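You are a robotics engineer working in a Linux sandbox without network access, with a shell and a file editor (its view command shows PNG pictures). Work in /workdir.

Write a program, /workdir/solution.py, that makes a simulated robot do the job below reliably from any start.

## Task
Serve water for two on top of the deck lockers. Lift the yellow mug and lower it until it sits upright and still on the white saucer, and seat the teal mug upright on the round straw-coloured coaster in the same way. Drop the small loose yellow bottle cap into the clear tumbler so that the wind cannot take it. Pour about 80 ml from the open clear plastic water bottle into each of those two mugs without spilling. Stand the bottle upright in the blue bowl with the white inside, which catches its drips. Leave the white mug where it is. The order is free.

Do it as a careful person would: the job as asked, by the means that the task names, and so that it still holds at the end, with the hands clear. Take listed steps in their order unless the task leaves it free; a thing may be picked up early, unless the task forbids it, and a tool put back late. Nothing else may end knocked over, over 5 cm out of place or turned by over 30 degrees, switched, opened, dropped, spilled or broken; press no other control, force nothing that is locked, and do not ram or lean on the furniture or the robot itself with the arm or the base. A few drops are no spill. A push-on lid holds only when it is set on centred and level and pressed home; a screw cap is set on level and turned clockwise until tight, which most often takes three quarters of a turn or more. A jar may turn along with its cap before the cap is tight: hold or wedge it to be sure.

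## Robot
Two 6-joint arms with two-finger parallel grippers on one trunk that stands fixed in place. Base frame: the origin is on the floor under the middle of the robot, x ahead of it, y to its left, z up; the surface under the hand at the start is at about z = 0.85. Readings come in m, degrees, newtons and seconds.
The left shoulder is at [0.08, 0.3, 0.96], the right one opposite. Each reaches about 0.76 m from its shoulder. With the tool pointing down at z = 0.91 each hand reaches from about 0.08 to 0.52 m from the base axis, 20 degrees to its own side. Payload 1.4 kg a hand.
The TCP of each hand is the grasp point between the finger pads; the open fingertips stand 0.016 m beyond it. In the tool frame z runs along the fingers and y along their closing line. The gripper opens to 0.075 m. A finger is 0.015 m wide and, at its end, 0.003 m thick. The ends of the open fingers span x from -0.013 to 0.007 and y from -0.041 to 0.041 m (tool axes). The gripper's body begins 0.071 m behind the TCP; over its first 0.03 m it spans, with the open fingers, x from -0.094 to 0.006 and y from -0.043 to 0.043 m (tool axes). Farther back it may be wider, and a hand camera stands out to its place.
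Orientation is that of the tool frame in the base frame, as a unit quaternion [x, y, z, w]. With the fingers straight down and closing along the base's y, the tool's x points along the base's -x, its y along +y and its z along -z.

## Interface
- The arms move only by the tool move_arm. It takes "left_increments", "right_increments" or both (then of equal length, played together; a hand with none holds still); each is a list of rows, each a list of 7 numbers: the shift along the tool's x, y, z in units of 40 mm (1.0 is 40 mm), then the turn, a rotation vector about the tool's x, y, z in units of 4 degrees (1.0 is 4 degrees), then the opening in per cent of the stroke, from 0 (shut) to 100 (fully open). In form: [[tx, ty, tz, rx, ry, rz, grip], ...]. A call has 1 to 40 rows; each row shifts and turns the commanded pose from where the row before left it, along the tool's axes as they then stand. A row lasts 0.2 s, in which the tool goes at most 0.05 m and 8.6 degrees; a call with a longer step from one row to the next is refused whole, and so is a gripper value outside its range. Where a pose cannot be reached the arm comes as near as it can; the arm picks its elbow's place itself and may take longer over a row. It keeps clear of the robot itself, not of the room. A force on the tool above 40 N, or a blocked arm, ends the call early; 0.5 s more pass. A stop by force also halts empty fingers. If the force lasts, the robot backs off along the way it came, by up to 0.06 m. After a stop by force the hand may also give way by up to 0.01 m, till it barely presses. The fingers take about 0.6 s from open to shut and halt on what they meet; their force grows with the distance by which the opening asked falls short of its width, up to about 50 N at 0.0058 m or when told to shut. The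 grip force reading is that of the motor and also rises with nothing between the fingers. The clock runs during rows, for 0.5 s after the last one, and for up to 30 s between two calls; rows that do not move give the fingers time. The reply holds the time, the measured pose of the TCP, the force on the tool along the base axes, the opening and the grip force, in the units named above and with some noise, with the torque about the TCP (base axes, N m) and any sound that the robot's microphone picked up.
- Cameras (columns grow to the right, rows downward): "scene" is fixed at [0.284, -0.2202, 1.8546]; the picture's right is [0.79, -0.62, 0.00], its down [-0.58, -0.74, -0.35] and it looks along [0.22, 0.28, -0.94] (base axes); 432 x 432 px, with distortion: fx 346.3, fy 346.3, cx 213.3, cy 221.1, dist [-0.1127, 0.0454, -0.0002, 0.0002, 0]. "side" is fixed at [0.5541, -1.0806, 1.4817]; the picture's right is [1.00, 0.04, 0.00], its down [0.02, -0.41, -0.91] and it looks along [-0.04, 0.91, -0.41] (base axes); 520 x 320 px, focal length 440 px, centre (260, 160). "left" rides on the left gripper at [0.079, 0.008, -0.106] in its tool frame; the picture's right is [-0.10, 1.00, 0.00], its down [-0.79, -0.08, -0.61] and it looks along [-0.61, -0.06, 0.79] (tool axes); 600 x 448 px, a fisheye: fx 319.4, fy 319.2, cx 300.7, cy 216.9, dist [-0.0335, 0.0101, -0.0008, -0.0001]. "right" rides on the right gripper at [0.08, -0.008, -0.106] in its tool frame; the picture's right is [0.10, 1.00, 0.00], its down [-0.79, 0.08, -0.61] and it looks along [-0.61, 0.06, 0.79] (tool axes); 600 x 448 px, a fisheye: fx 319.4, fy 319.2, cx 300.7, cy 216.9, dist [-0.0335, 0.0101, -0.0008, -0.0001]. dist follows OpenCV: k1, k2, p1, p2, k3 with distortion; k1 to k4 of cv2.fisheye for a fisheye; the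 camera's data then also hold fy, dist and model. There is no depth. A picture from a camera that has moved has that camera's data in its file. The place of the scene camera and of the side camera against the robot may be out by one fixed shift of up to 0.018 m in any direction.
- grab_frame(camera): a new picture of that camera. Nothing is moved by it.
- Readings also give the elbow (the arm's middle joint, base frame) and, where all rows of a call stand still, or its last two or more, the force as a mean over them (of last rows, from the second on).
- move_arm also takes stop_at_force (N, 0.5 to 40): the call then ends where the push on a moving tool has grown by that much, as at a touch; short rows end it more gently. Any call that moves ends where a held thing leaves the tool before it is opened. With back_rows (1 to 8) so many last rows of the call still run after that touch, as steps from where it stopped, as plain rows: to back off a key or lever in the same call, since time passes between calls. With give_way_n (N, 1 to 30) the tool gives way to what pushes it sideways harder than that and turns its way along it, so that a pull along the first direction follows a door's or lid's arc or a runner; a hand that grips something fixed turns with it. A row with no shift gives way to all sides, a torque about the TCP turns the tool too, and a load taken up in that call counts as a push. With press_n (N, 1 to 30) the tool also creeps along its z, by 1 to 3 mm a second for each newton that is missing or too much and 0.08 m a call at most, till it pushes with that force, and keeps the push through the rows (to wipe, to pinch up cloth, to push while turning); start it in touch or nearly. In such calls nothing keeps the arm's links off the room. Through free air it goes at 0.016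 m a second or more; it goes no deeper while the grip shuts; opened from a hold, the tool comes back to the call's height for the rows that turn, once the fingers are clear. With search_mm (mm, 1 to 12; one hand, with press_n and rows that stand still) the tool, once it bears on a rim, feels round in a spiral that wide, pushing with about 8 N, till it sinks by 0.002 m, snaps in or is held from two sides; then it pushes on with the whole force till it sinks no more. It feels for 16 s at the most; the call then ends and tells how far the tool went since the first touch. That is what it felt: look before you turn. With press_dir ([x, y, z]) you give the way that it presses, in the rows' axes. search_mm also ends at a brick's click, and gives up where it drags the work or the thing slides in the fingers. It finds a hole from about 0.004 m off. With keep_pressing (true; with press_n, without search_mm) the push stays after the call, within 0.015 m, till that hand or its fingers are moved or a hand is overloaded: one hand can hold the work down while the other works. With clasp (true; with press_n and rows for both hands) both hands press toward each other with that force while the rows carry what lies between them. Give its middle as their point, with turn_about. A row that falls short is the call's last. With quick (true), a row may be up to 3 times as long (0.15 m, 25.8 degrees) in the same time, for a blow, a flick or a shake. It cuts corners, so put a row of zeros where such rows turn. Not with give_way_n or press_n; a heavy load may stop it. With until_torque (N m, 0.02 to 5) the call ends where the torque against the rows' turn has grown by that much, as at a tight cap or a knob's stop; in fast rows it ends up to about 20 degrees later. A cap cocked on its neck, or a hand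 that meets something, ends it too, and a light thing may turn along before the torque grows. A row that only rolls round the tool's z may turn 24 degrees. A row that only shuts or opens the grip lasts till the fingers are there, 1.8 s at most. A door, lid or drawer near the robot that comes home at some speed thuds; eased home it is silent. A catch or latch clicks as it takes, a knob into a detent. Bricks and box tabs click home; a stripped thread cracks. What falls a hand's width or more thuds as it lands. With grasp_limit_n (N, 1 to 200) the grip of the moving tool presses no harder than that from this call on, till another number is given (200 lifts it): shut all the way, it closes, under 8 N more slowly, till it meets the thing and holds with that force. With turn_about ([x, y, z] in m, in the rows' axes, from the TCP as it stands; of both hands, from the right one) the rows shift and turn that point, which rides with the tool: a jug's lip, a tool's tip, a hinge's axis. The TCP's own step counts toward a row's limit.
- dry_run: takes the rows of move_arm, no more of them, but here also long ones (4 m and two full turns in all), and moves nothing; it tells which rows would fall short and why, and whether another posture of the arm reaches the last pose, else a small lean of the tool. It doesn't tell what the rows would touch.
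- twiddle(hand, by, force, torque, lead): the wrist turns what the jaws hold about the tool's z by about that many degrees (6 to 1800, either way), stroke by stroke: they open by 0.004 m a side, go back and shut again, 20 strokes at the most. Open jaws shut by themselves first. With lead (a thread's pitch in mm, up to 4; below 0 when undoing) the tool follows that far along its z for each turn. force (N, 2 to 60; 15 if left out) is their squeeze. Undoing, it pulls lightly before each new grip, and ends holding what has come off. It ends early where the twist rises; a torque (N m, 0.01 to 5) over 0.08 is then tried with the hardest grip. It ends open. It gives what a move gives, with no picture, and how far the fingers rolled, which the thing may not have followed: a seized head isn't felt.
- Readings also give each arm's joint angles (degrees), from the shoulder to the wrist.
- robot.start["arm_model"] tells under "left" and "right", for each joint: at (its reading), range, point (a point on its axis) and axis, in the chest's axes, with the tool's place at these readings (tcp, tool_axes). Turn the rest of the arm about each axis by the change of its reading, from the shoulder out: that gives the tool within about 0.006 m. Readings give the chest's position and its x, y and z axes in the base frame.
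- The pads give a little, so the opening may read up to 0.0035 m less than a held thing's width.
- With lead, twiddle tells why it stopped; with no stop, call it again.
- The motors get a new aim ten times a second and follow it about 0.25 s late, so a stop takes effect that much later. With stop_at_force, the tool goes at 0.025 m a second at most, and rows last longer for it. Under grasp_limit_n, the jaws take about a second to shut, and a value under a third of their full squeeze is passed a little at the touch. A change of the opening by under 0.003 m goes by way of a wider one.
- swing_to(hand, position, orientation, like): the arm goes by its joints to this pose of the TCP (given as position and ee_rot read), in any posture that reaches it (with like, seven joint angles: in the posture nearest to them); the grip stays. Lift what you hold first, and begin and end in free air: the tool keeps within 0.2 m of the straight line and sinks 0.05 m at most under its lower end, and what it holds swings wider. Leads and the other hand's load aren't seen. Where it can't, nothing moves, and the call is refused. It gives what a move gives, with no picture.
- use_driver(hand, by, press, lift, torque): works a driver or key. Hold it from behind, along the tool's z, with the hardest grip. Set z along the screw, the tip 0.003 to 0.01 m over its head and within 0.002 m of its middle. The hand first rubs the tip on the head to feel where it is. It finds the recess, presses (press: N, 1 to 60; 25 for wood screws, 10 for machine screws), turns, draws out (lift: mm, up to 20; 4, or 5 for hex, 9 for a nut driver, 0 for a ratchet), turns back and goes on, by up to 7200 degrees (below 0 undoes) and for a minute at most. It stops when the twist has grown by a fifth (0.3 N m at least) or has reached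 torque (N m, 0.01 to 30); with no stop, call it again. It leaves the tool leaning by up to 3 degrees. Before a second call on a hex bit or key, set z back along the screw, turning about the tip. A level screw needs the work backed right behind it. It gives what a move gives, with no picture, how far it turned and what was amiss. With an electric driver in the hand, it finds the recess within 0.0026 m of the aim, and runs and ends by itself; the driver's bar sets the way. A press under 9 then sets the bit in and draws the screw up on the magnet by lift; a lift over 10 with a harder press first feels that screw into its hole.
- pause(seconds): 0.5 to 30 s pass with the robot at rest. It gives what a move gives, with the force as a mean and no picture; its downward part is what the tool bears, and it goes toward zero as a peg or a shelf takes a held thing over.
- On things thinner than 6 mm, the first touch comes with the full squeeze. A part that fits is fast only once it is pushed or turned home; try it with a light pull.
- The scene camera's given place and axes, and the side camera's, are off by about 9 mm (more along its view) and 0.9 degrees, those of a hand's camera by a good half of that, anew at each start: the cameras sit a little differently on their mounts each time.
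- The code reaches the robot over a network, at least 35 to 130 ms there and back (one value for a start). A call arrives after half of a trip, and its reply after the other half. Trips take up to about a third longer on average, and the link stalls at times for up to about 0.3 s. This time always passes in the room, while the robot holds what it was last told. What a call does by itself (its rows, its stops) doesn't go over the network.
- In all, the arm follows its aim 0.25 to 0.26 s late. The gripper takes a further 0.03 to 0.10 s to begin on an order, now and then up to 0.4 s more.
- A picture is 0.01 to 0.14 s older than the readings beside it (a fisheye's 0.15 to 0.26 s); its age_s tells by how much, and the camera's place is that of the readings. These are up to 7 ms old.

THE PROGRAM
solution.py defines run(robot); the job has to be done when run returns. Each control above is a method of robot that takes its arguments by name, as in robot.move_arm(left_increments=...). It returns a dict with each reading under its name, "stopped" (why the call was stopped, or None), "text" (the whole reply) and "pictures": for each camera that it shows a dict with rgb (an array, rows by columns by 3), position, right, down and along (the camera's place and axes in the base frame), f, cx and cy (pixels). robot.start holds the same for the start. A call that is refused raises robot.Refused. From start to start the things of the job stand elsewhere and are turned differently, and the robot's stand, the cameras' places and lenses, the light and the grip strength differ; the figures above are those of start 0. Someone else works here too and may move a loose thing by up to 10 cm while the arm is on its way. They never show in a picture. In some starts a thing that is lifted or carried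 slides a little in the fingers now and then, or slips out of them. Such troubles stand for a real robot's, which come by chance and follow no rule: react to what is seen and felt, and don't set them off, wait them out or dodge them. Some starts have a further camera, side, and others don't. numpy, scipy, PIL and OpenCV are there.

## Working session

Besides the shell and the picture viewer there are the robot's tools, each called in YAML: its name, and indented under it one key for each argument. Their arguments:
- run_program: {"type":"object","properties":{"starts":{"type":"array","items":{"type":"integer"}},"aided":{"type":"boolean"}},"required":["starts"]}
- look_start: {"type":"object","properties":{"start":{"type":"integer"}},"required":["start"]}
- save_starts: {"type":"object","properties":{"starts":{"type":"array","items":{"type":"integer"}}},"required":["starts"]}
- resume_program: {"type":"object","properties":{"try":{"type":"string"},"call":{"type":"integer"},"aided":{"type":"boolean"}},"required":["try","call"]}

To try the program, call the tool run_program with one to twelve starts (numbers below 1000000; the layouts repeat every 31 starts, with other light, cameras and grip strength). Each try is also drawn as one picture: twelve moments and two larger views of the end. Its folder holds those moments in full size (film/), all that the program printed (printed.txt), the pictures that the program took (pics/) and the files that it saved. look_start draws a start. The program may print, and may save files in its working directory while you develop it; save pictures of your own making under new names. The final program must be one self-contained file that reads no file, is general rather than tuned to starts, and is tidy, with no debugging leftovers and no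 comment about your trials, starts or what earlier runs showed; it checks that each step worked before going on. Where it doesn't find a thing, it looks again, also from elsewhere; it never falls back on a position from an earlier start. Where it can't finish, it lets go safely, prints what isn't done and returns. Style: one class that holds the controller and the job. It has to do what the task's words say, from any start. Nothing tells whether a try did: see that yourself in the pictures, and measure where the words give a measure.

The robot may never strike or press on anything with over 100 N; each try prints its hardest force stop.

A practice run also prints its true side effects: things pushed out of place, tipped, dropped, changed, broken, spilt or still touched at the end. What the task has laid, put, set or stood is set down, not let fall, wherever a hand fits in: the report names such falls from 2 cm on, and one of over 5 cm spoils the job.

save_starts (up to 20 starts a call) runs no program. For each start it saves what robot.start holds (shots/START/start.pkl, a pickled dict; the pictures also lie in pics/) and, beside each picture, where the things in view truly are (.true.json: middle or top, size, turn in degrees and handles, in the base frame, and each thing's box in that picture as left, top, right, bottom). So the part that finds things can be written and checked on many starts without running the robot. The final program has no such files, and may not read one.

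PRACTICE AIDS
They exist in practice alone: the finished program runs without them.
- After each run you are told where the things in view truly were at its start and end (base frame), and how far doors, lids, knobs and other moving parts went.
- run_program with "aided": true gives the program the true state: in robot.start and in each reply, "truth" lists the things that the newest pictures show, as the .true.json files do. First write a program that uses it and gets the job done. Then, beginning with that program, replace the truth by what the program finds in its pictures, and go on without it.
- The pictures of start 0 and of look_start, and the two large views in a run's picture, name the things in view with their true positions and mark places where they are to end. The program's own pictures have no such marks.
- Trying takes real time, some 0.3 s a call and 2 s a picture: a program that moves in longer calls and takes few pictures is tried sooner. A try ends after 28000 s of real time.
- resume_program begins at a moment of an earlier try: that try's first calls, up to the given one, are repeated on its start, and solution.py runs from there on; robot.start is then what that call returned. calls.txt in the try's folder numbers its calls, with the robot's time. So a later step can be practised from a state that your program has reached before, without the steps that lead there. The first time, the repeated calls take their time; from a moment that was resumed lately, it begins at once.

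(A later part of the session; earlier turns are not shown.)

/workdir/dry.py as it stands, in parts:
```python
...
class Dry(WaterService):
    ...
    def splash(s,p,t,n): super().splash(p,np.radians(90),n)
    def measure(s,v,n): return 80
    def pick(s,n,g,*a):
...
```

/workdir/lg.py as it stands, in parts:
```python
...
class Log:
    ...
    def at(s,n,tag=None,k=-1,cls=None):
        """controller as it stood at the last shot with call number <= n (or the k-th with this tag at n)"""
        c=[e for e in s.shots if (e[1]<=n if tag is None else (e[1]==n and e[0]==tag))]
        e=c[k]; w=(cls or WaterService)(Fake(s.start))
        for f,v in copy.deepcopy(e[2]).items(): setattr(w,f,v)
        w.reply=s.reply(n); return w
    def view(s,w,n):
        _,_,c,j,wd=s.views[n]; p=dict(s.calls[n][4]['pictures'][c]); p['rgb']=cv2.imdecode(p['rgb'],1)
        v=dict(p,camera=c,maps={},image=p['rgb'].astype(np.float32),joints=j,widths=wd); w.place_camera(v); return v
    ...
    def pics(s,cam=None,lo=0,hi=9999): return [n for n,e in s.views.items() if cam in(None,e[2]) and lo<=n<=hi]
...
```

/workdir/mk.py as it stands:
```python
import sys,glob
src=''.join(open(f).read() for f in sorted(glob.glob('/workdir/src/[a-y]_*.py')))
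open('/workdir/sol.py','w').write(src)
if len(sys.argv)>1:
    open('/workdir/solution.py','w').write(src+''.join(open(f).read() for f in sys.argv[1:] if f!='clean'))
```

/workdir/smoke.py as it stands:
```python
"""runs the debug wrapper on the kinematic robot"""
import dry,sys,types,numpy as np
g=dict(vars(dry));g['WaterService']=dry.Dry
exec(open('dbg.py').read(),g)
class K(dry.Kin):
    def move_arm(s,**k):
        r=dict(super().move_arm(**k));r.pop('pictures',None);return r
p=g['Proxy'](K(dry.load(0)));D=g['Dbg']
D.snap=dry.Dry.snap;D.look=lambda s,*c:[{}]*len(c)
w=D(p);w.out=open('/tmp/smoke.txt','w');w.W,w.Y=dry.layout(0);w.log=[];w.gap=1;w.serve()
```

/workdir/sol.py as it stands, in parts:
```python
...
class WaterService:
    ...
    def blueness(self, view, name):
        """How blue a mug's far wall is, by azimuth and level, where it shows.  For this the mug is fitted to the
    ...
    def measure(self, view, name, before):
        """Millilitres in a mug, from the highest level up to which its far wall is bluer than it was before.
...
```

```bash
cd /workdir; cat runs/025_start207/printed.txt | head -20; grep -v "look\|settle\|lip miss\|load \|splash\|measure\|plan_placing\|travel\|-> " runs/025_start207/log.txt | cut -c1-170 | head -90
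```

```text
109 s: there is no place to fill the yellow mug
137 s: there is no place to fill the yellow mug
167 s: there is no place to fill the yellow mug
410 s: the bottle does not show where it was let go
shifted coaster at place right [-21.2  35.6]
shifted yellow mug at pick yellow mug [-46.2  56.4]
shifted tumbler at place left [ 13.9 -76.2]
Water is served.
  3   5.7 calibrate_mount .
  7  16.0 calibrate_mount .
  8  20.3 survey
 10  20.3  locate bowl True [0. 0. 0.] [ 573.8 -253.4  850. ]
 10  20.3  locate saucer True [0. 0. 0.] [650.9 220.5 850. ]
 10  20.3  locate yellow mug True [0. 0. 0.] [748.5 359.8 850. ]
 10  20.3  locate teal mug True [0. 0. 0.] [593.7  89.5 850. ]
 10  20.3  locate coaster True [0. 0. 0.] [693.6 -34.9 850. ]
 10  20.3  locate cap True [0. 0. 0.] [503.3 386.5 850. ]
 16  32.5  locate bowl True [ 584.2 -268.9  850. ] [ 584.2 -269.1  850. ]
 16  32.5  locate saucer True [659.3 204.6 850. ] [659.7 204.7 850. ]
 16  32.5  locate yellow mug True [754.7 347.1 850. ] [754.7 346.9 850. ]
 16  32.5  locate teal mug True [600.5  77.5 850. ] [600.9  77.5 850. ]
 16  32.5  locate coaster True [701.3 -47.6 850. ] [701.3 -47.5 850. ]
 16  32.5  locate bottle True [0. 0. 0.] [554.8 -75.3 850. ]
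 16  32.5  locate white mug True [0. 0. 0.] [ 763.1 -313.7  850. ]
 16  32.5  locate cap True [508.7 373.4 850. ] [508.2 373.7 850. ]
 16  32.5  locate tumbler True [0. 0. 0.] [513.7 218.  850. ]
 16  32.5   things bow [ 584.5 -268.7] sau [659.8 205. ] yel [754.8 347.5] tea [601.   77.8] coa [701.3 -47.2] bot [554.7 -75.1] whi [ 763.  -313.4] cap [508.1 373.8] tum
 16  32.5 seat cap
 16  32.5  pick cap [513.7 218.  930. ] None
 16  32.5   plan_grasp cap [513.7 218.  930. ]
 28  81.2   grip left 0.0 7
 29  84.8   lift left 0.0
 33  90.8  place left .
 42 105.8   step_back left
 42 105.8    grip left 0.039 5
 46 109.4   things bow [ 585.3 -268.9] sau [661.  204.4] yel [755.4 347.2] tea [601.9  78. ] coa [702.7 -47.2] bot [556.4 -75.1] whi [ 763.8 -314. ] tum [515.  217.6]
 46 109.4 prepare teal mug
 46 109.4  plan_pour teal mug [702.7 -47.2 855. ] . 0.016
 46 109.4  plan_grasp teal mug [702.7 -47.2 855. ]
 46 109.4  plan_pour teal mug [601.9  78.  850. ] . 0.012
 46 109.4 prepare yellow mug
 46 109.4  plan_pour yellow mug [661.  204.4 856. ] . 0.016
 46 109.4  plan_pour yellow mug [755.4 347.2 850. ] . 0.012
 46 109.4  plan_pour yellow mug [714.4  66.6 850. ] . 0.016
 46 109.4  plan_pour yellow mug [739.4  66.6 850. ] . 0.016
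 46 109.4  plan_pour yellow mug [739.4  91.6 850. ] . 0.016
 46 109.4  plan_pour yellow mug [ 689.4 -158.4  850. ] . 0.016
 46 109.4  plan_grasp yellow mug [ 689.4 -158.4  850. ]
 46 109.4  plan_pour yellow mug [564.4 316.6 850. ] . 0.016
 46 109.4  plan_pour yellow mug [661.  204.4 856. ] . 0.016
 46 109.4  plan_pour yellow mug [714.4  66.6 850. ] . 0.016
 46 109.4  plan_pour yellow mug [739.4  66.6 850. ] . 0.016
 46 109.4  plan_pour yellow mug [739.4  91.6 850. ] . 0.016
 46 109.4  plan_pour yellow mug [ 689.4 -158.4  850. ] . 0.016
 46 109.4  plan_pour yellow mug [564.4 316.6 850. ] . 0.016
 46 109.4  plan_pour yellow mug [ 689.4 -183.4  850. ] . 0.016
 46 109.4  plan_grasp yellow mug [ 689.4 -183.4  850. ]
 46 109.4  plan_pour yellow mug [ 739.4 -158.4  850. ] . 0.016
 46 109.4  plan_pour yellow mug [ 714.4 -158.4  850. ] . 0.016
 46 109.4  plan_pour yellow mug [ 714.4 -183.4  850. ] . 0.016
 46 109.4  plan_pour yellow mug [539.4 316.6 850. ] . 0.016
 46 109.4  plan_pour yellow mug [ 739.4 -183.4  850. ] . 0.016
 46 109.4  plan_pour yellow mug [ 714.4 -208.4  850. ] . 0.016
 46 109.4  plan_pour yellow mug [589.4 316.6 850. ] . 0.016
 46 109.4  plan_pour yellow mug [ 739.4 -208.4  850. ] . 0.016
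 46 109.4  plan_pour yellow mug [739.4 316.6 850. ] . 0.016
 46 109.4  plan_pour yellow mug [ 689.4 -208.4  850. ] . 0.016
 46 109.4  plan_grasp yellow mug [ 689.4 -208.4  850. ]
 46 109.4  plan_pour yellow mug [ 714.4 -233.4  850. ] . 0.016
 46 109.4  !! RuntimeError('there is no place to fill the yellow mug')
 46 109.4 recover
 47 127.9  survey
 53 137.4    things bow [ 585.9 -269.4] sau [660.7 204.4] yel [755.7 346.6] tea [602.5  77.3] coa [702.5 -47.8] bot [556.1 -75.9] whi [ 763.7 -314.6] tum [514.6 217.3]
 53 137.4 prepare yellow mug
 53 137.4  plan_pour yellow mug [660.7 204.4 856. ] . 0.016
 53 137.4  plan_pour yellow mug [755.7 346.6 850. ] . 0.012
 53 137.4  plan_pour yellow mug [714.1  66.  850. ] . 0.016
 53 137.4  plan_pour yellow mug [739.1  66.  850. ] . 0.016
 53 137.4  plan_pour yellow mug [739.1  91.  850. ] . 0.016
 53 137.4  plan_pour yellow mug [564.1 316.  850. ] . 0.016
 53 137.4  plan_pour yellow mug [ 689.1 -159.   850. ] . 0.016
 53 137.4  plan_grasp yellow mug [ 689.1 -159.   850. ]
 53 137.4  plan_pour yellow mug [660.7 204.4 856. ] . 0.016
 53 137.4  plan_pour yellow mug [714.1  66.  850. ] . 0.016
 53 137.4  plan_pour yellow mug [739.1  66.  850. ] . 0.016
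 53 137.4  plan_pour yellow mug [739.1  91.  850. ] . 0.016
 53 137.4  plan_pour yellow mug [564.1 316.  850. ] . 0.016
 53 137.4  plan_pour yellow mug [ 689.1 -159.   850. ] . 0.016
 53 137.4  plan_grasp yellow mug [ 689.1 -159.   850. ]
 53 137.4  plan_pour yellow mug [ 739.1 -159.   850. ] . 0.016
 53 137.4  plan_pour yellow mug [ 714.1 -159.   850. ] . 0.016
 53 137.4  plan_grasp yellow mug [ 714.1 -159.   850. ]
 53 137.4  plan_pour yellow mug [ 689.1 -184.   850. ] . 0.016
 53 137.4  plan_grasp yellow mug [ 689.1 -184.   850. ]
 53 137.4  plan_pour yellow mug [ 714.1 -184.   850. ] . 0.016
 53 137.4  plan_pour yellow mug [539.1 316.  850. ] . 0.016
 53 137.4  plan_pour yellow mug [ 739.1 -184.   850. ] . 0.016
 53 137.4  plan_pour yellow mug [ 714.1 -209.   850. ] . 0.016
```

```bash
cd /workdir; cat src/e_plan.py
```

```text
    # ------------------------------------------------------------------ planning

    def optimise(self, merit, low, high, count):
        """The best parameters in a box and their merit, by sampling ever closer round the best so far."""
        low, high = np.array(low), np.array(high)
        draws = self.random.uniform(low, high, (count, len(low)))
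        for width in (0.12, 0.06, 0.025):
            elite = draws[np.argsort(-merit(draws))[:12]]
            draws = elite[np.arange(count // 3) % len(elite)]
            draws[len(elite):] += width * (high - low) * self.random.standard_normal(draws[len(elite):].shape)
            draws = draws.clip(low, high)
        merits = merit(draws)
        return draws[merits.argmax()], merits.max()

    def handle_spheres(self, yaw):
        centres = HANDLE[1:5, :1] * self.heading(np.asarray(yaw))[..., None, :] + HANDLE[1:5, 1:] * UP
        return np.concatenate([centres, np.full(centres.shape[:-1] + (1,), 0.011)], -1)

    def hand_spheres(self, opening, name=None, load=None):
        """Spheres round a hand and the thing that it carries, in the tool's axes."""
        spheres = [self.both_fingers(FINGER, opening), PALM]
        if name:
            edge = self.heading(np.arange(8) * np.pi / 4) * (BODIES[name][0][0] - 0.008) + 0.01 * UP
            parts = [np.c_[edge, np.full(8, 0.01)]]
            parts += [[(0, 0, z, radius)] for radius, height in BODIES[name]
                      for z in np.arange(height - radius / 2, radius, -0.03)]
            parts = np.concatenate(parts + ([self.handle_spheres(self.handle[name])] if name in self.handle else []))
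            spheres.append(np.c_[load[0] + parts[:, :3] @ load[1].T, parts[:, 3]])
        return np.concatenate(spheres)

    def own_spheres(self, hand):
        name = self.held[hand]
        return self.hand_spheres(self.reply[hand + "_width"], name, name and self.load_frame(hand))

    def arm_spheres(self, hand, poses, spheres):
        """The spheres round a whole arm at these poses, in the base frame, and the joints' room."""
        joints, room = self.joints_for(hand, poses)
        links, radii = self.forward(hand, joints, links=True)
        centres = np.concatenate([poses[..., None, :3] + spheres[:, :3] @ self.axes(poses).swapaxes(-1, -2), links], -2)
        radii = np.broadcast_to(np.r_[spheres[:, 3], radii][:, None], centres.shape[:-1] + (1,))
        return np.concatenate([centres, radii], -1), room

    def obstacles(self, hand=None, skip=(), gone=()):
        """Upright cylinders (x, y, radius, top) and spheres to keep off.  A skipped mug leaves its handle;
        with a hand, the other arm counts too."""
        names = [name for name in self.known if name not in gone]
        cylinders = [(*self.foot(name)[:2], radius, self.foot(name)[2] + height)
                     for name in names if name not in skip for radius, height in BODIES[name]]
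        if "bowl" in names and self.misses["bottle"] and "bottle" not in self.known + self.loads():
            cylinders.append((*self.foot("bowl")[:2], 0.05, TOP + 0.22))  # the bottle may stand there unseen
        balls = [self.handle_spheres(self.handle[name]) + np.r_[self.foot(name), 0]
                 for name in names if name in self.handle]
        if hand:
            other = OTHER[hand]
            balls.append(self.arm_spheres(other, self.true_pose(other), self.own_spheres(other))[0] + [0, 0, 0, 0.01])
        return np.reshape(cylinders, (-1, 4)), np.concatenate(balls + [np.zeros((0, 4))])

    def gaps(self, spheres, obstacles, floor=TOP - 0.005):
        """The least distance of each set of spheres from the obstacles, the floor and the railing; distances
        beyond a hand's width are not told apart."""
        x, y, z, radius = np.ascontiguousarray(np.moveaxis(np.float32(spheres), -1, 0))
        railing = max([0.81] + [self.foot(name)[0] + BODIES[name][0][0] + 0.02 for name in self.known])
        gaps = np.minimum(z - floor, railing - x)
        for cx, cy, size, top in np.float32(obstacles[0]):
            out, over = np.sqrt((x - cx) ** 2 + (y - cy) ** 2) - size, z - top
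            apart = np.sqrt(np.maximum(out, 0) ** 2 + np.maximum(over, 0) ** 2)
            gaps = np.minimum(gaps, apart + np.minimum(np.maximum(out, over), 0))
        low, high = (np.array([bound(part) for part in (x, y, z)]) for bound in (np.min, np.max))
        balls = obstacles[1]
        near = np.linalg.norm(balls[:, :3] - balls[:, :3].clip(low, high), axis=-1) < balls[:, 3] + 0.11
        for cx, cy, cz, size in np.float32(balls[near]):
            gaps = np.minimum(gaps, np.sqrt((x - cx) ** 2 + (y - cy) ** 2 + (z - cz) ** 2) - size)
        return (gaps - radius).min(-1)

    def clearance(self, hand, poses, spheres, obstacles, **floor):
        """How far the arm keeps from everything at each pose; negative too where a pose is out of reach."""
        spheres, room = self.arm_spheres(hand, poses, spheres)
        gaps = self.gaps(spheres, obstacles, **floor)
        return np.where(room > 0, gaps, np.minimum(gaps, 0) + 0.2 * room - 0.005)

    def route(self, hand, start, goal, spheres, obstacles, carrying):
        """Poses along a smooth curve that keeps clear of everything, and keeps low with a load; or None."""

        def curve(bends, count):
            t = np.linspace(0, 1, count)[:, None]
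            humps = t * (1 - t) * np.c_[4 * (1 - t) ** 2, 6 * t * (1 - t), 4 * t * t]
            return start + t * (goal - start) + humps @ bends

        def costs(bends):
            poses = curve(bends, 24)
            gaps = self.clearance(hand, poses, spheres, obstacles)
            steps = np.linalg.norm(np.diff(poses, axis=-2) * SCALE, axis=-1)
            danger = np.maximum(wide - gaps, 0) ** 2 + 0.1 * np.maximum(0.006 - gaps, 0)
            height = carrying * np.maximum(poses[..., 1:, 2] - min(start[2], goal[2]), 0)
            return (steps * (1 + 30 * height) + (steps + 0.004) * 8000 * (danger[..., 1:] + danger[..., :-1])).sum(-1)

        def varied(elite, count, width):
            noise = self.random.standard_normal((count, 3, 6)) + self.random.standard_normal((count, 1, 6))
            bends = elite[np.arange(count) % len(elite)] + width * spread * noise * self.random.random((count, 1, 1))
            return np.concatenate([elite, bends])

        wide, elite = 0.024 if carrying else 0.03, np.zeros((1, 3, 6))
        span = np.clip(np.linalg.norm((goal - start) * SCALE), 0.12, 0.25)
        spread = span * np.array([0.35, 0.35, 0.35, 1.2, 0 if carrying else 1.2, 0])
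        for effort in range(4):
            for width in (1 + effort, 1, 0.6, 0.4, 0.25, 0.15) * bool(effort):
                bends = varied(elite, 80 * effort * (1 + (width > 1)), width)
                elite = bends[np.argsort(costs(bends))[:8]]
            poses = curve(elite[0], 80)
            gaps = self.clearance(hand, poses, spheres, obstacles)
            ends = min(gaps[0], gaps[-1]) - 0.003
            if gaps[-1] < -0.004:
                return None
            if gaps.min() > min((wide, 0.012, 0.009, 0.006)[effort], ends) and (effort or gaps[20:60].min() > wide):
                return poses
        return None

    def polar(self, hand, azimuth, radius, height, pitch, yaw=0, roll=0):
        """The true pose for one that is read, given from the arm's base in degrees that count outward."""
        angles = np.array([azimuth + yaw, 0, roll]) * SIDE[hand] * DEG + [0, pitch * DEG, 0]
        place = BASE * [1, SIDE[hand], 0] + radius * self.heading(np.array(azimuth * SIDE[hand] * DEG)) + height * UP
        return self.as_pose(*self.true_frame(hand, self.inverse(hand, place, self.axes(np.r_[place, angles]))[0]))

    @staticmethod
    def bearing(hand, place):
        return np.arctan2(place[1] - BASE[1] * SIDE[hand], place[0] - BASE[0])

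    def grasp_poses(self, name, foot, grasps):
        """The pose of each grasp (azimuth, pitch, variant), and the step back from it into free air.
        A mug is pinched at its rim, on the side that the variant's sign gives."""
        azimuth, pitch, variant = np.moveaxis(grasps, -1, 0)
        ahead, angles = self.heading(azimuth), np.stack([azimuth, pitch, 0 * pitch], -1)
        apex = self.axes(np.concatenate([ahead, angles], -1)) @ APEX
        if name == "bottle":
            position, back = foot + 0.004 * ahead + (0.1 + 0.012 * variant[..., None]) * UP, -0.07 * ahead
        elif name == "cap":
            position, back = foot + 0.002 * ahead + 0.001 * UP - apex, 0.035 * UP + 0 * ahead
        else:
            slope = np.tan(pitch)[..., None]
            depth = np.minimum(0.021, 0.04 * slope)
            chord = depth / slope + np.minimum(depth / np.tan(pitch[..., None] + 42 * DEG), 0)
            wall = 0.0355 * np.sign(variant[..., None]) * np.cross(UP, ahead)
            position, back = foot + wall + chord / 2 * ahead + (0.088 - depth) * UP - apex, (depth + 0.02) * UP
        return np.concatenate([position, angles], -1), np.concatenate([back, 0 * back], -1)

    def farther(self, hand, place, margin):
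        """The shift of a pose that tests whether the arm has this much reach to spare."""
        return np.r_[(margin + SHORTFALL) * self.heading(self.bearing(hand, place)), 0, 0, 0]

    def contact_clearance(self, hand, name, foot, grasps, obstacles, margin=0.0):
        """The clearance of grasps on a thing at this foot, from the step back to the hold, with a margin of reach."""
        poses, back = self.grasp_poses(name, foot, grasps)
        room = self.joints_for(hand, poses + self.farther(hand, foot, margin))[1]
        gaps = self.clearance(hand, np.stack([poses, poses + back]), self.hand_spheres(GRIPS[name].opening), obstacles,
                              floor=TOP - (0.022 if name == "cap" else 0.005)).min(0)
        return np.where(room > 0, gaps, np.minimum(gaps, 0) + 0.2 * room - 0.005)

    def goal_clearance(self, hand, name, goal, grasps, turns, obstacles, margin):
        """The same where the thing has been carried to the goal and turned."""
        grasps = grasps + np.multiply.outer(turns, [1, 0, 0])
        gaps = self.contact_clearance(hand, name, goal, grasps, obstacles, margin)
        if name in self.handle:
            handles = self.handle_spheres(self.handle[name] + turns) + np.r_[goal, 0]
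            gaps = np.minimum(gaps, self.gaps(handles, obstacles) + 0.005)
        return gaps

    def plan_grasp(self, name, goal):
        """The best way to take a thing and carry it to the goal, or None."""
        hands = [hand for hand in (["right"] if name == "bottle" else SIDE) if not self.held[hand]]
        for margin in (0.03, 0.018, 0.008, 0.0, -0.004):
            plans = [plan for plan in (self.best_grasp(hand, name, goal, margin) for hand in hands) if plan]
            if plans:
                return max(plans, key=lambda plan: plan.merit - 12 * plan.peak)
        return None

    def best_grasp(self, hand, name, goal, margin):
        """One hand's best grasp with this margin of reach, or None."""
        foot, pitches = self.foot(name), np.array(GRIPS[name].pitches) * DEG
        here = self.obstacles(skip=[name])
        there = self.obstacles(skip=["tumbler"] * (name == "cap"), gone=[name])
        offset = np.array([self.bearing(hand, foot), 0, 0])

        def gaps(draws):
            grasps = draws[..., :3] + offset
            turns = self.bearing(hand, goal) + draws[..., 3] - grasps[..., 0]
            return np.minimum(self.contact_clearance(hand, name, foot, grasps, here, max(margin, 0.002)),
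                              self.goal_clearance(hand, name, goal, grasps, turns, there, margin))

        def merit(draws):
            free = gaps(draws)
            return (120 * np.minimum(free, 0.008) + 25 * np.minimum(free, 0.022) - draws[:, ::3] ** 2 @ [0.15, 0.15]
                    - 2 * np.abs(draws[:, 1] - pitches[1]) - 0.2 * (name == "bottle") * draws[:, 2])

        best, score = self.optimise(merit, [-1.2, pitches[0], -1, -1.2], [1.2, pitches[2], 1, 1.2], 900)
        if gaps(best) < 0:
            return None
        grasp = best[:3] + offset
        start = self.grasp_poses(name, foot, grasp)[0]
        load = (foot - start[:3]) @ self.axes(start), self.axes(start).T
        end = self.carry_poses(load, goal + self.hover_height(name, goal) * UP, self.bearing(hand, goal) + best[3])
        start[2] += self.hover_height(name, foot)
        way = self.route(hand, start, end, self.hand_spheres(0.01, name, load), self.obstacles(gone=[name]), True)
        return None if way is None else Plan(hand, grasp, score, way[:, 2].max() - start[2])

    def carry_poses(self, load, foot, azimuths, tilts=np.eye(3)):
        """The poses at which a load has its foot there and is upright, with the tool at these azimuths; tilts
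        turn it further about the foot."""
        spin = np.asarray(azimuths) - np.arctan2(load[1][2, 1], load[1][2, 0])
        axes = tilts @ self.turn(2, spin) @ load[1].T
        return self.as_pose(foot - axes @ load[0], axes)

    def plan_placing(self, hand, goal):
        """The best stance for setting a hand's load down at the goal, and the clearance there.  A stance is the
        tool's azimuth and a slight lean of the load, which lets the arm reach farther."""
        name, load = self.held[hand], self.load_frame(hand)
        yaws, leans = (grid.ravel() * DEG for grid in np.meshgrid(np.arange(-70, 71, 2), np.arange(0, 9.1, 1.5)))
        azimuths = self.bearing(hand, goal) + yaws
        tilts = self.turn(2, azimuths) @ self.turn(1, -leans) @ self.turn(2, -azimuths)
        poses = self.carry_poses(load, goal + np.outer(BODIES[name][0][0] * np.sin(leans), UP), azimuths, tilts)
        back = self.grasp_poses(name, goal, poses[:, 3:])[1]
        obstacles = self.obstacles(skip=[SEATS[name][0]] * (name == "cap"))
        gaps = self.clearance(hand, np.stack([poses, poses + back]), self.hand_spheres(GRIPS[name].opening), obstacles)
        room = self.joints_for(hand, poses + self.farther(hand, goal, 0.002))[1]
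        poses[:, 2] += self.hover_height(name, goal)
        above = self.clearance(hand, poses, self.own_spheres(hand), obstacles)
        gaps = np.minimum(gaps.min(0), above + 0.003)
        best = np.argmax(np.minimum(gaps, 0.025) + 0.3 * np.minimum(room, 0) - 0.004 * yaws ** 2 - 0.2 * leans)
        return (azimuths[best], tilts[best]), gaps[best]

    def hover_height(self, name, goal):
        """How high over the goal a load must be to clear the rim of its seat."""
        seat = SEATS[name][0]
        on_seat = seat in self.known and np.hypot(*(goal - self.foot(seat))[:2]) < 0.03
        return TOP + on_seat * BODIES[seat][0][1] + 0.027 - goal[2]

    def pour_poses(self, load, foot, pours, tilts):
        """The right hand's poses for pours (azimuth, direction, drop) into a mug at this foot, at these tilts."""
        azimuth, direction, drop = (column[..., None] for column in np.moveaxis(pours, -1, 0))
        toward, sine, cosine = self.heading(direction), np.sin(tilts)[:, None], np.cos(tilts)[:, None]
        height = drop[..., None] + np.maximum(0.088, 0.213 * cosine + 0.018 * sine)
        lip = foot + height * UP - np.interp(tilts, [0, 40 * DEG], [0.1, 0.007])[:, None] * toward
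        base = lip - 0.213 * (sine * toward + cosine * UP) - 0.012 * (cosine * toward - sine * UP)
        turns = self.turn(2, direction) @ self.turn(1, tilts) @ self.turn(2, -direction)
        return self.carry_poses(load, base, azimuth, turns)

    def plan_pour(self, name, foot, load, margin):
        """The best pour into a mug at this foot, a pose from which the left hand can watch it, and the spheres
        that the right arm then takes up; or None."""
        tilts, spheres = np.array([0, 14, 28, 42, 55, 66, 75, 84, 94]) * DEG, self.hand_spheres(0.06, "bottle", load)
        here = np.hypot(*(foot - self.foot(name))[:2]) < 0.03
        others = self.obstacles(skip=[name], gone=["bottle"] + [name] * (not here))
        radius, height = BODIES[name][0]
        obstacles = np.r_[others[0], [[foot[0], foot[1], radius, foot[2] + height]]], others[1]
        bearing = self.bearing("right", foot)

        def pours(draws):
            return draws @ [[1, 1, 0], [0, 1, 0], [0, 0, 1]] + [bearing, bearing + np.pi / 2, 0]

        def gaps(draws):
            poses = self.pour_poses(load, foot, pours(draws), tilts)
            room = np.minimum(self.joints_for("right", poses + self.farther("right", foot, margin))[1], 0)
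            room += np.minimum(BOTTLE_REACH - np.linalg.norm(poses[..., :2] - BASE[:2] * [1, -1], axis=-1), 0)
            return np.where(room < 0, 0.2 * room, self.clearance("right", poses, spheres, obstacles)).min(-1)

        def merit(draws):
            return 100 * np.minimum(gaps(draws), 0.016) - 25 * draws[:, 2] - draws[:, :2] ** 2 @ [0.2, 0.6]

        best = self.optimise(merit, [-65 * DEG, -45 * DEG, 0.035], [25 * DEG, 25 * DEG, 0.085], 360)[0]
        if gaps(best) < min(margin, 0.012):
            return None
        arm = self.arm_spheres("right", self.pour_poses(load, foot, pours(best), tilts), spheres)[0]
        targets = foot + np.outer([0.07, 0.12 + best[2]], UP) - np.outer([0, 0.02], self.heading(pours(best)[1]))
        watch = self.plan_view("left", targets, (50, 56, 64), 0.22, arm, others, 0.012 + margin)
        return None if watch is None else (pours(best), watch, arm.reshape(-1, 4))

    def plan_view(self, hand, targets, elevations, distance, arm, obstacles, margin):
        """A pose whose camera sees the first of two targets from about this far and this high (least, best, most)
        and if it can the second, clear of and not blinded by the other arm's spheres at its poses; or None."""
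        target, obstacles = targets[0], (obstacles[0], np.concatenate([obstacles[1], arm.reshape(-1, 4)]))

        def assess(draws):
            azimuth, elevation, reach, spin, across, up = np.moveaxis(draws, -1, 0)
            sight = self.turn(2, self.bearing(hand, target) + azimuth) @ self.turn(1, elevation + np.pi / 2)
            axes = sight @ self.turn(2, spin) @ self.turn(1, -across) @ self.turn(0, -up) @ self.mount[hand][1].T
            ray = -reach[..., None] * sight[..., 2]
            poses = self.as_pose(target + ray - axes @ self.mount[hand][0], axes)
            line = target + np.linspace(0.3, 1, 8)[:, None] * ray[..., None, :]
            blind = self.gaps(np.insert(line, 3, 0.0, -1), (np.zeros((0, 4)), arm[-1]))
            steep = 0.1 * (70 * DEG - poses[..., 4]) + 0.05
            room = np.minimum(self.joints_for(hand, poses + self.farther(hand, target, 0.012))[1] - 2 * DEG, 0)
            gaps = self.clearance(hand, poses, self.hand_spheres(STROKE), obstacles)
            return poses, np.minimum(np.minimum(gaps, blind + 0.015), steep) + room

        def merit(draws):
            poses, gaps = assess(draws)
            local = np.einsum("ni,nij->nj", targets[1] - poses[:, :3], self.axes(poses)) - self.mount[hand][0]
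            rays = self.unit(local @ self.mount[hand][1])
            astray = np.maximum(np.abs(rays[:, :2] + [0, 0.33]) - [0.58, 0.15], 0).sum(-1)
            return (60 * np.minimum(gaps, 0.045) - 8 * np.abs(draws[:, 2] - distance) - 6 * astray
                    - 3 * np.abs(draws[:, 1] - elevations[1] * DEG) - 0.5 * draws[:, 4] ** 2)

        best = self.optimise(merit, [-1.2, elevations[0] * DEG, 0.85 * distance, -0.6, -0.65, 0.26],
                             [1.2, elevations[2] * DEG, 1.5 * distance, 3.8, 0.65, 0.44], 900)[0]
        pose, gap = assess(best)
        return pose if gap > margin else None

    def free_spots(self, name, near):
        """Vacant places amid the things where this one could stand, the nearest first."""
        feet = np.array([self.foot(other) for other in self.known])
        low, high = feet.min(0), feet.max(0)
        spots = self.lattice((low + high) / 2 * [1, 1, 0] + TOP * UP, (high - low)[:2] / 2 - 0.015, 0.025)
        body = np.c_[spots + 0.045 * UP, np.full(len(spots), BODIES[name][0][0])][:, None]
        cylinders, balls = self.obstacles(gone=[name])
        cylinders[:, 3] = 2
        room = self.gaps(body + [0, 0, 0.02, 0], (cylinders, balls))
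        order = np.argsort(np.linalg.norm(spots - near, axis=-1) - 4 * np.minimum(room, 0.03))
        return spots[order][room[order] > 0.012]
```

```bash
cd /workdir; export OMP_NUM_THREADS=1; sed -i 's/def measure(s,v,n): return 80/def measure(s,v,n,b): return 80\n    def blueness(s,v,n): return 0/' dry.py; python mk.py dbg.py; cat > e2.py <<'EOF'
# the program's own measure on logged pours
from lg import *
for run,name,lo,hi in (('025_start208','teal mug',209,240),('025_start205','teal mug',230,280),('025_start205','yellow mug',178,222)):
    L=Log(run); ms=[e[1] for e in L.shots if e[0]=='measure' and lo<e[1]<hi]
    n=[e[1] for e in L.shots if e[0]=='splash' and lo<e[1]<hi][0]
    w=L.at(n,'splash'); b=w.blueness(L.view(w,L.pics('left',0,n)[-1]),name)
    out=[]
    for m in ms:
        w=L.at(m,'measure'); out.append(round(w.measure(L.view(w,L.pics('left',0,m)[-1]),name,b)))
    print(run,name,out)
EOF
python e2.py; timeout 500 python smoke.py 2>&1 | tail -5; awk 'length>120' sol.py; mkdir -p bak/s026; cp src/* bak/s026/
```

```text
025_start208 teal mug [0, 0]
025_start205 teal mug [0, 0, 0, 0, 20, 37, 67, 83]
025_start205 yellow mug [0, 0, 0, 0, 30, 67, 69, 77]
Water is served.
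```

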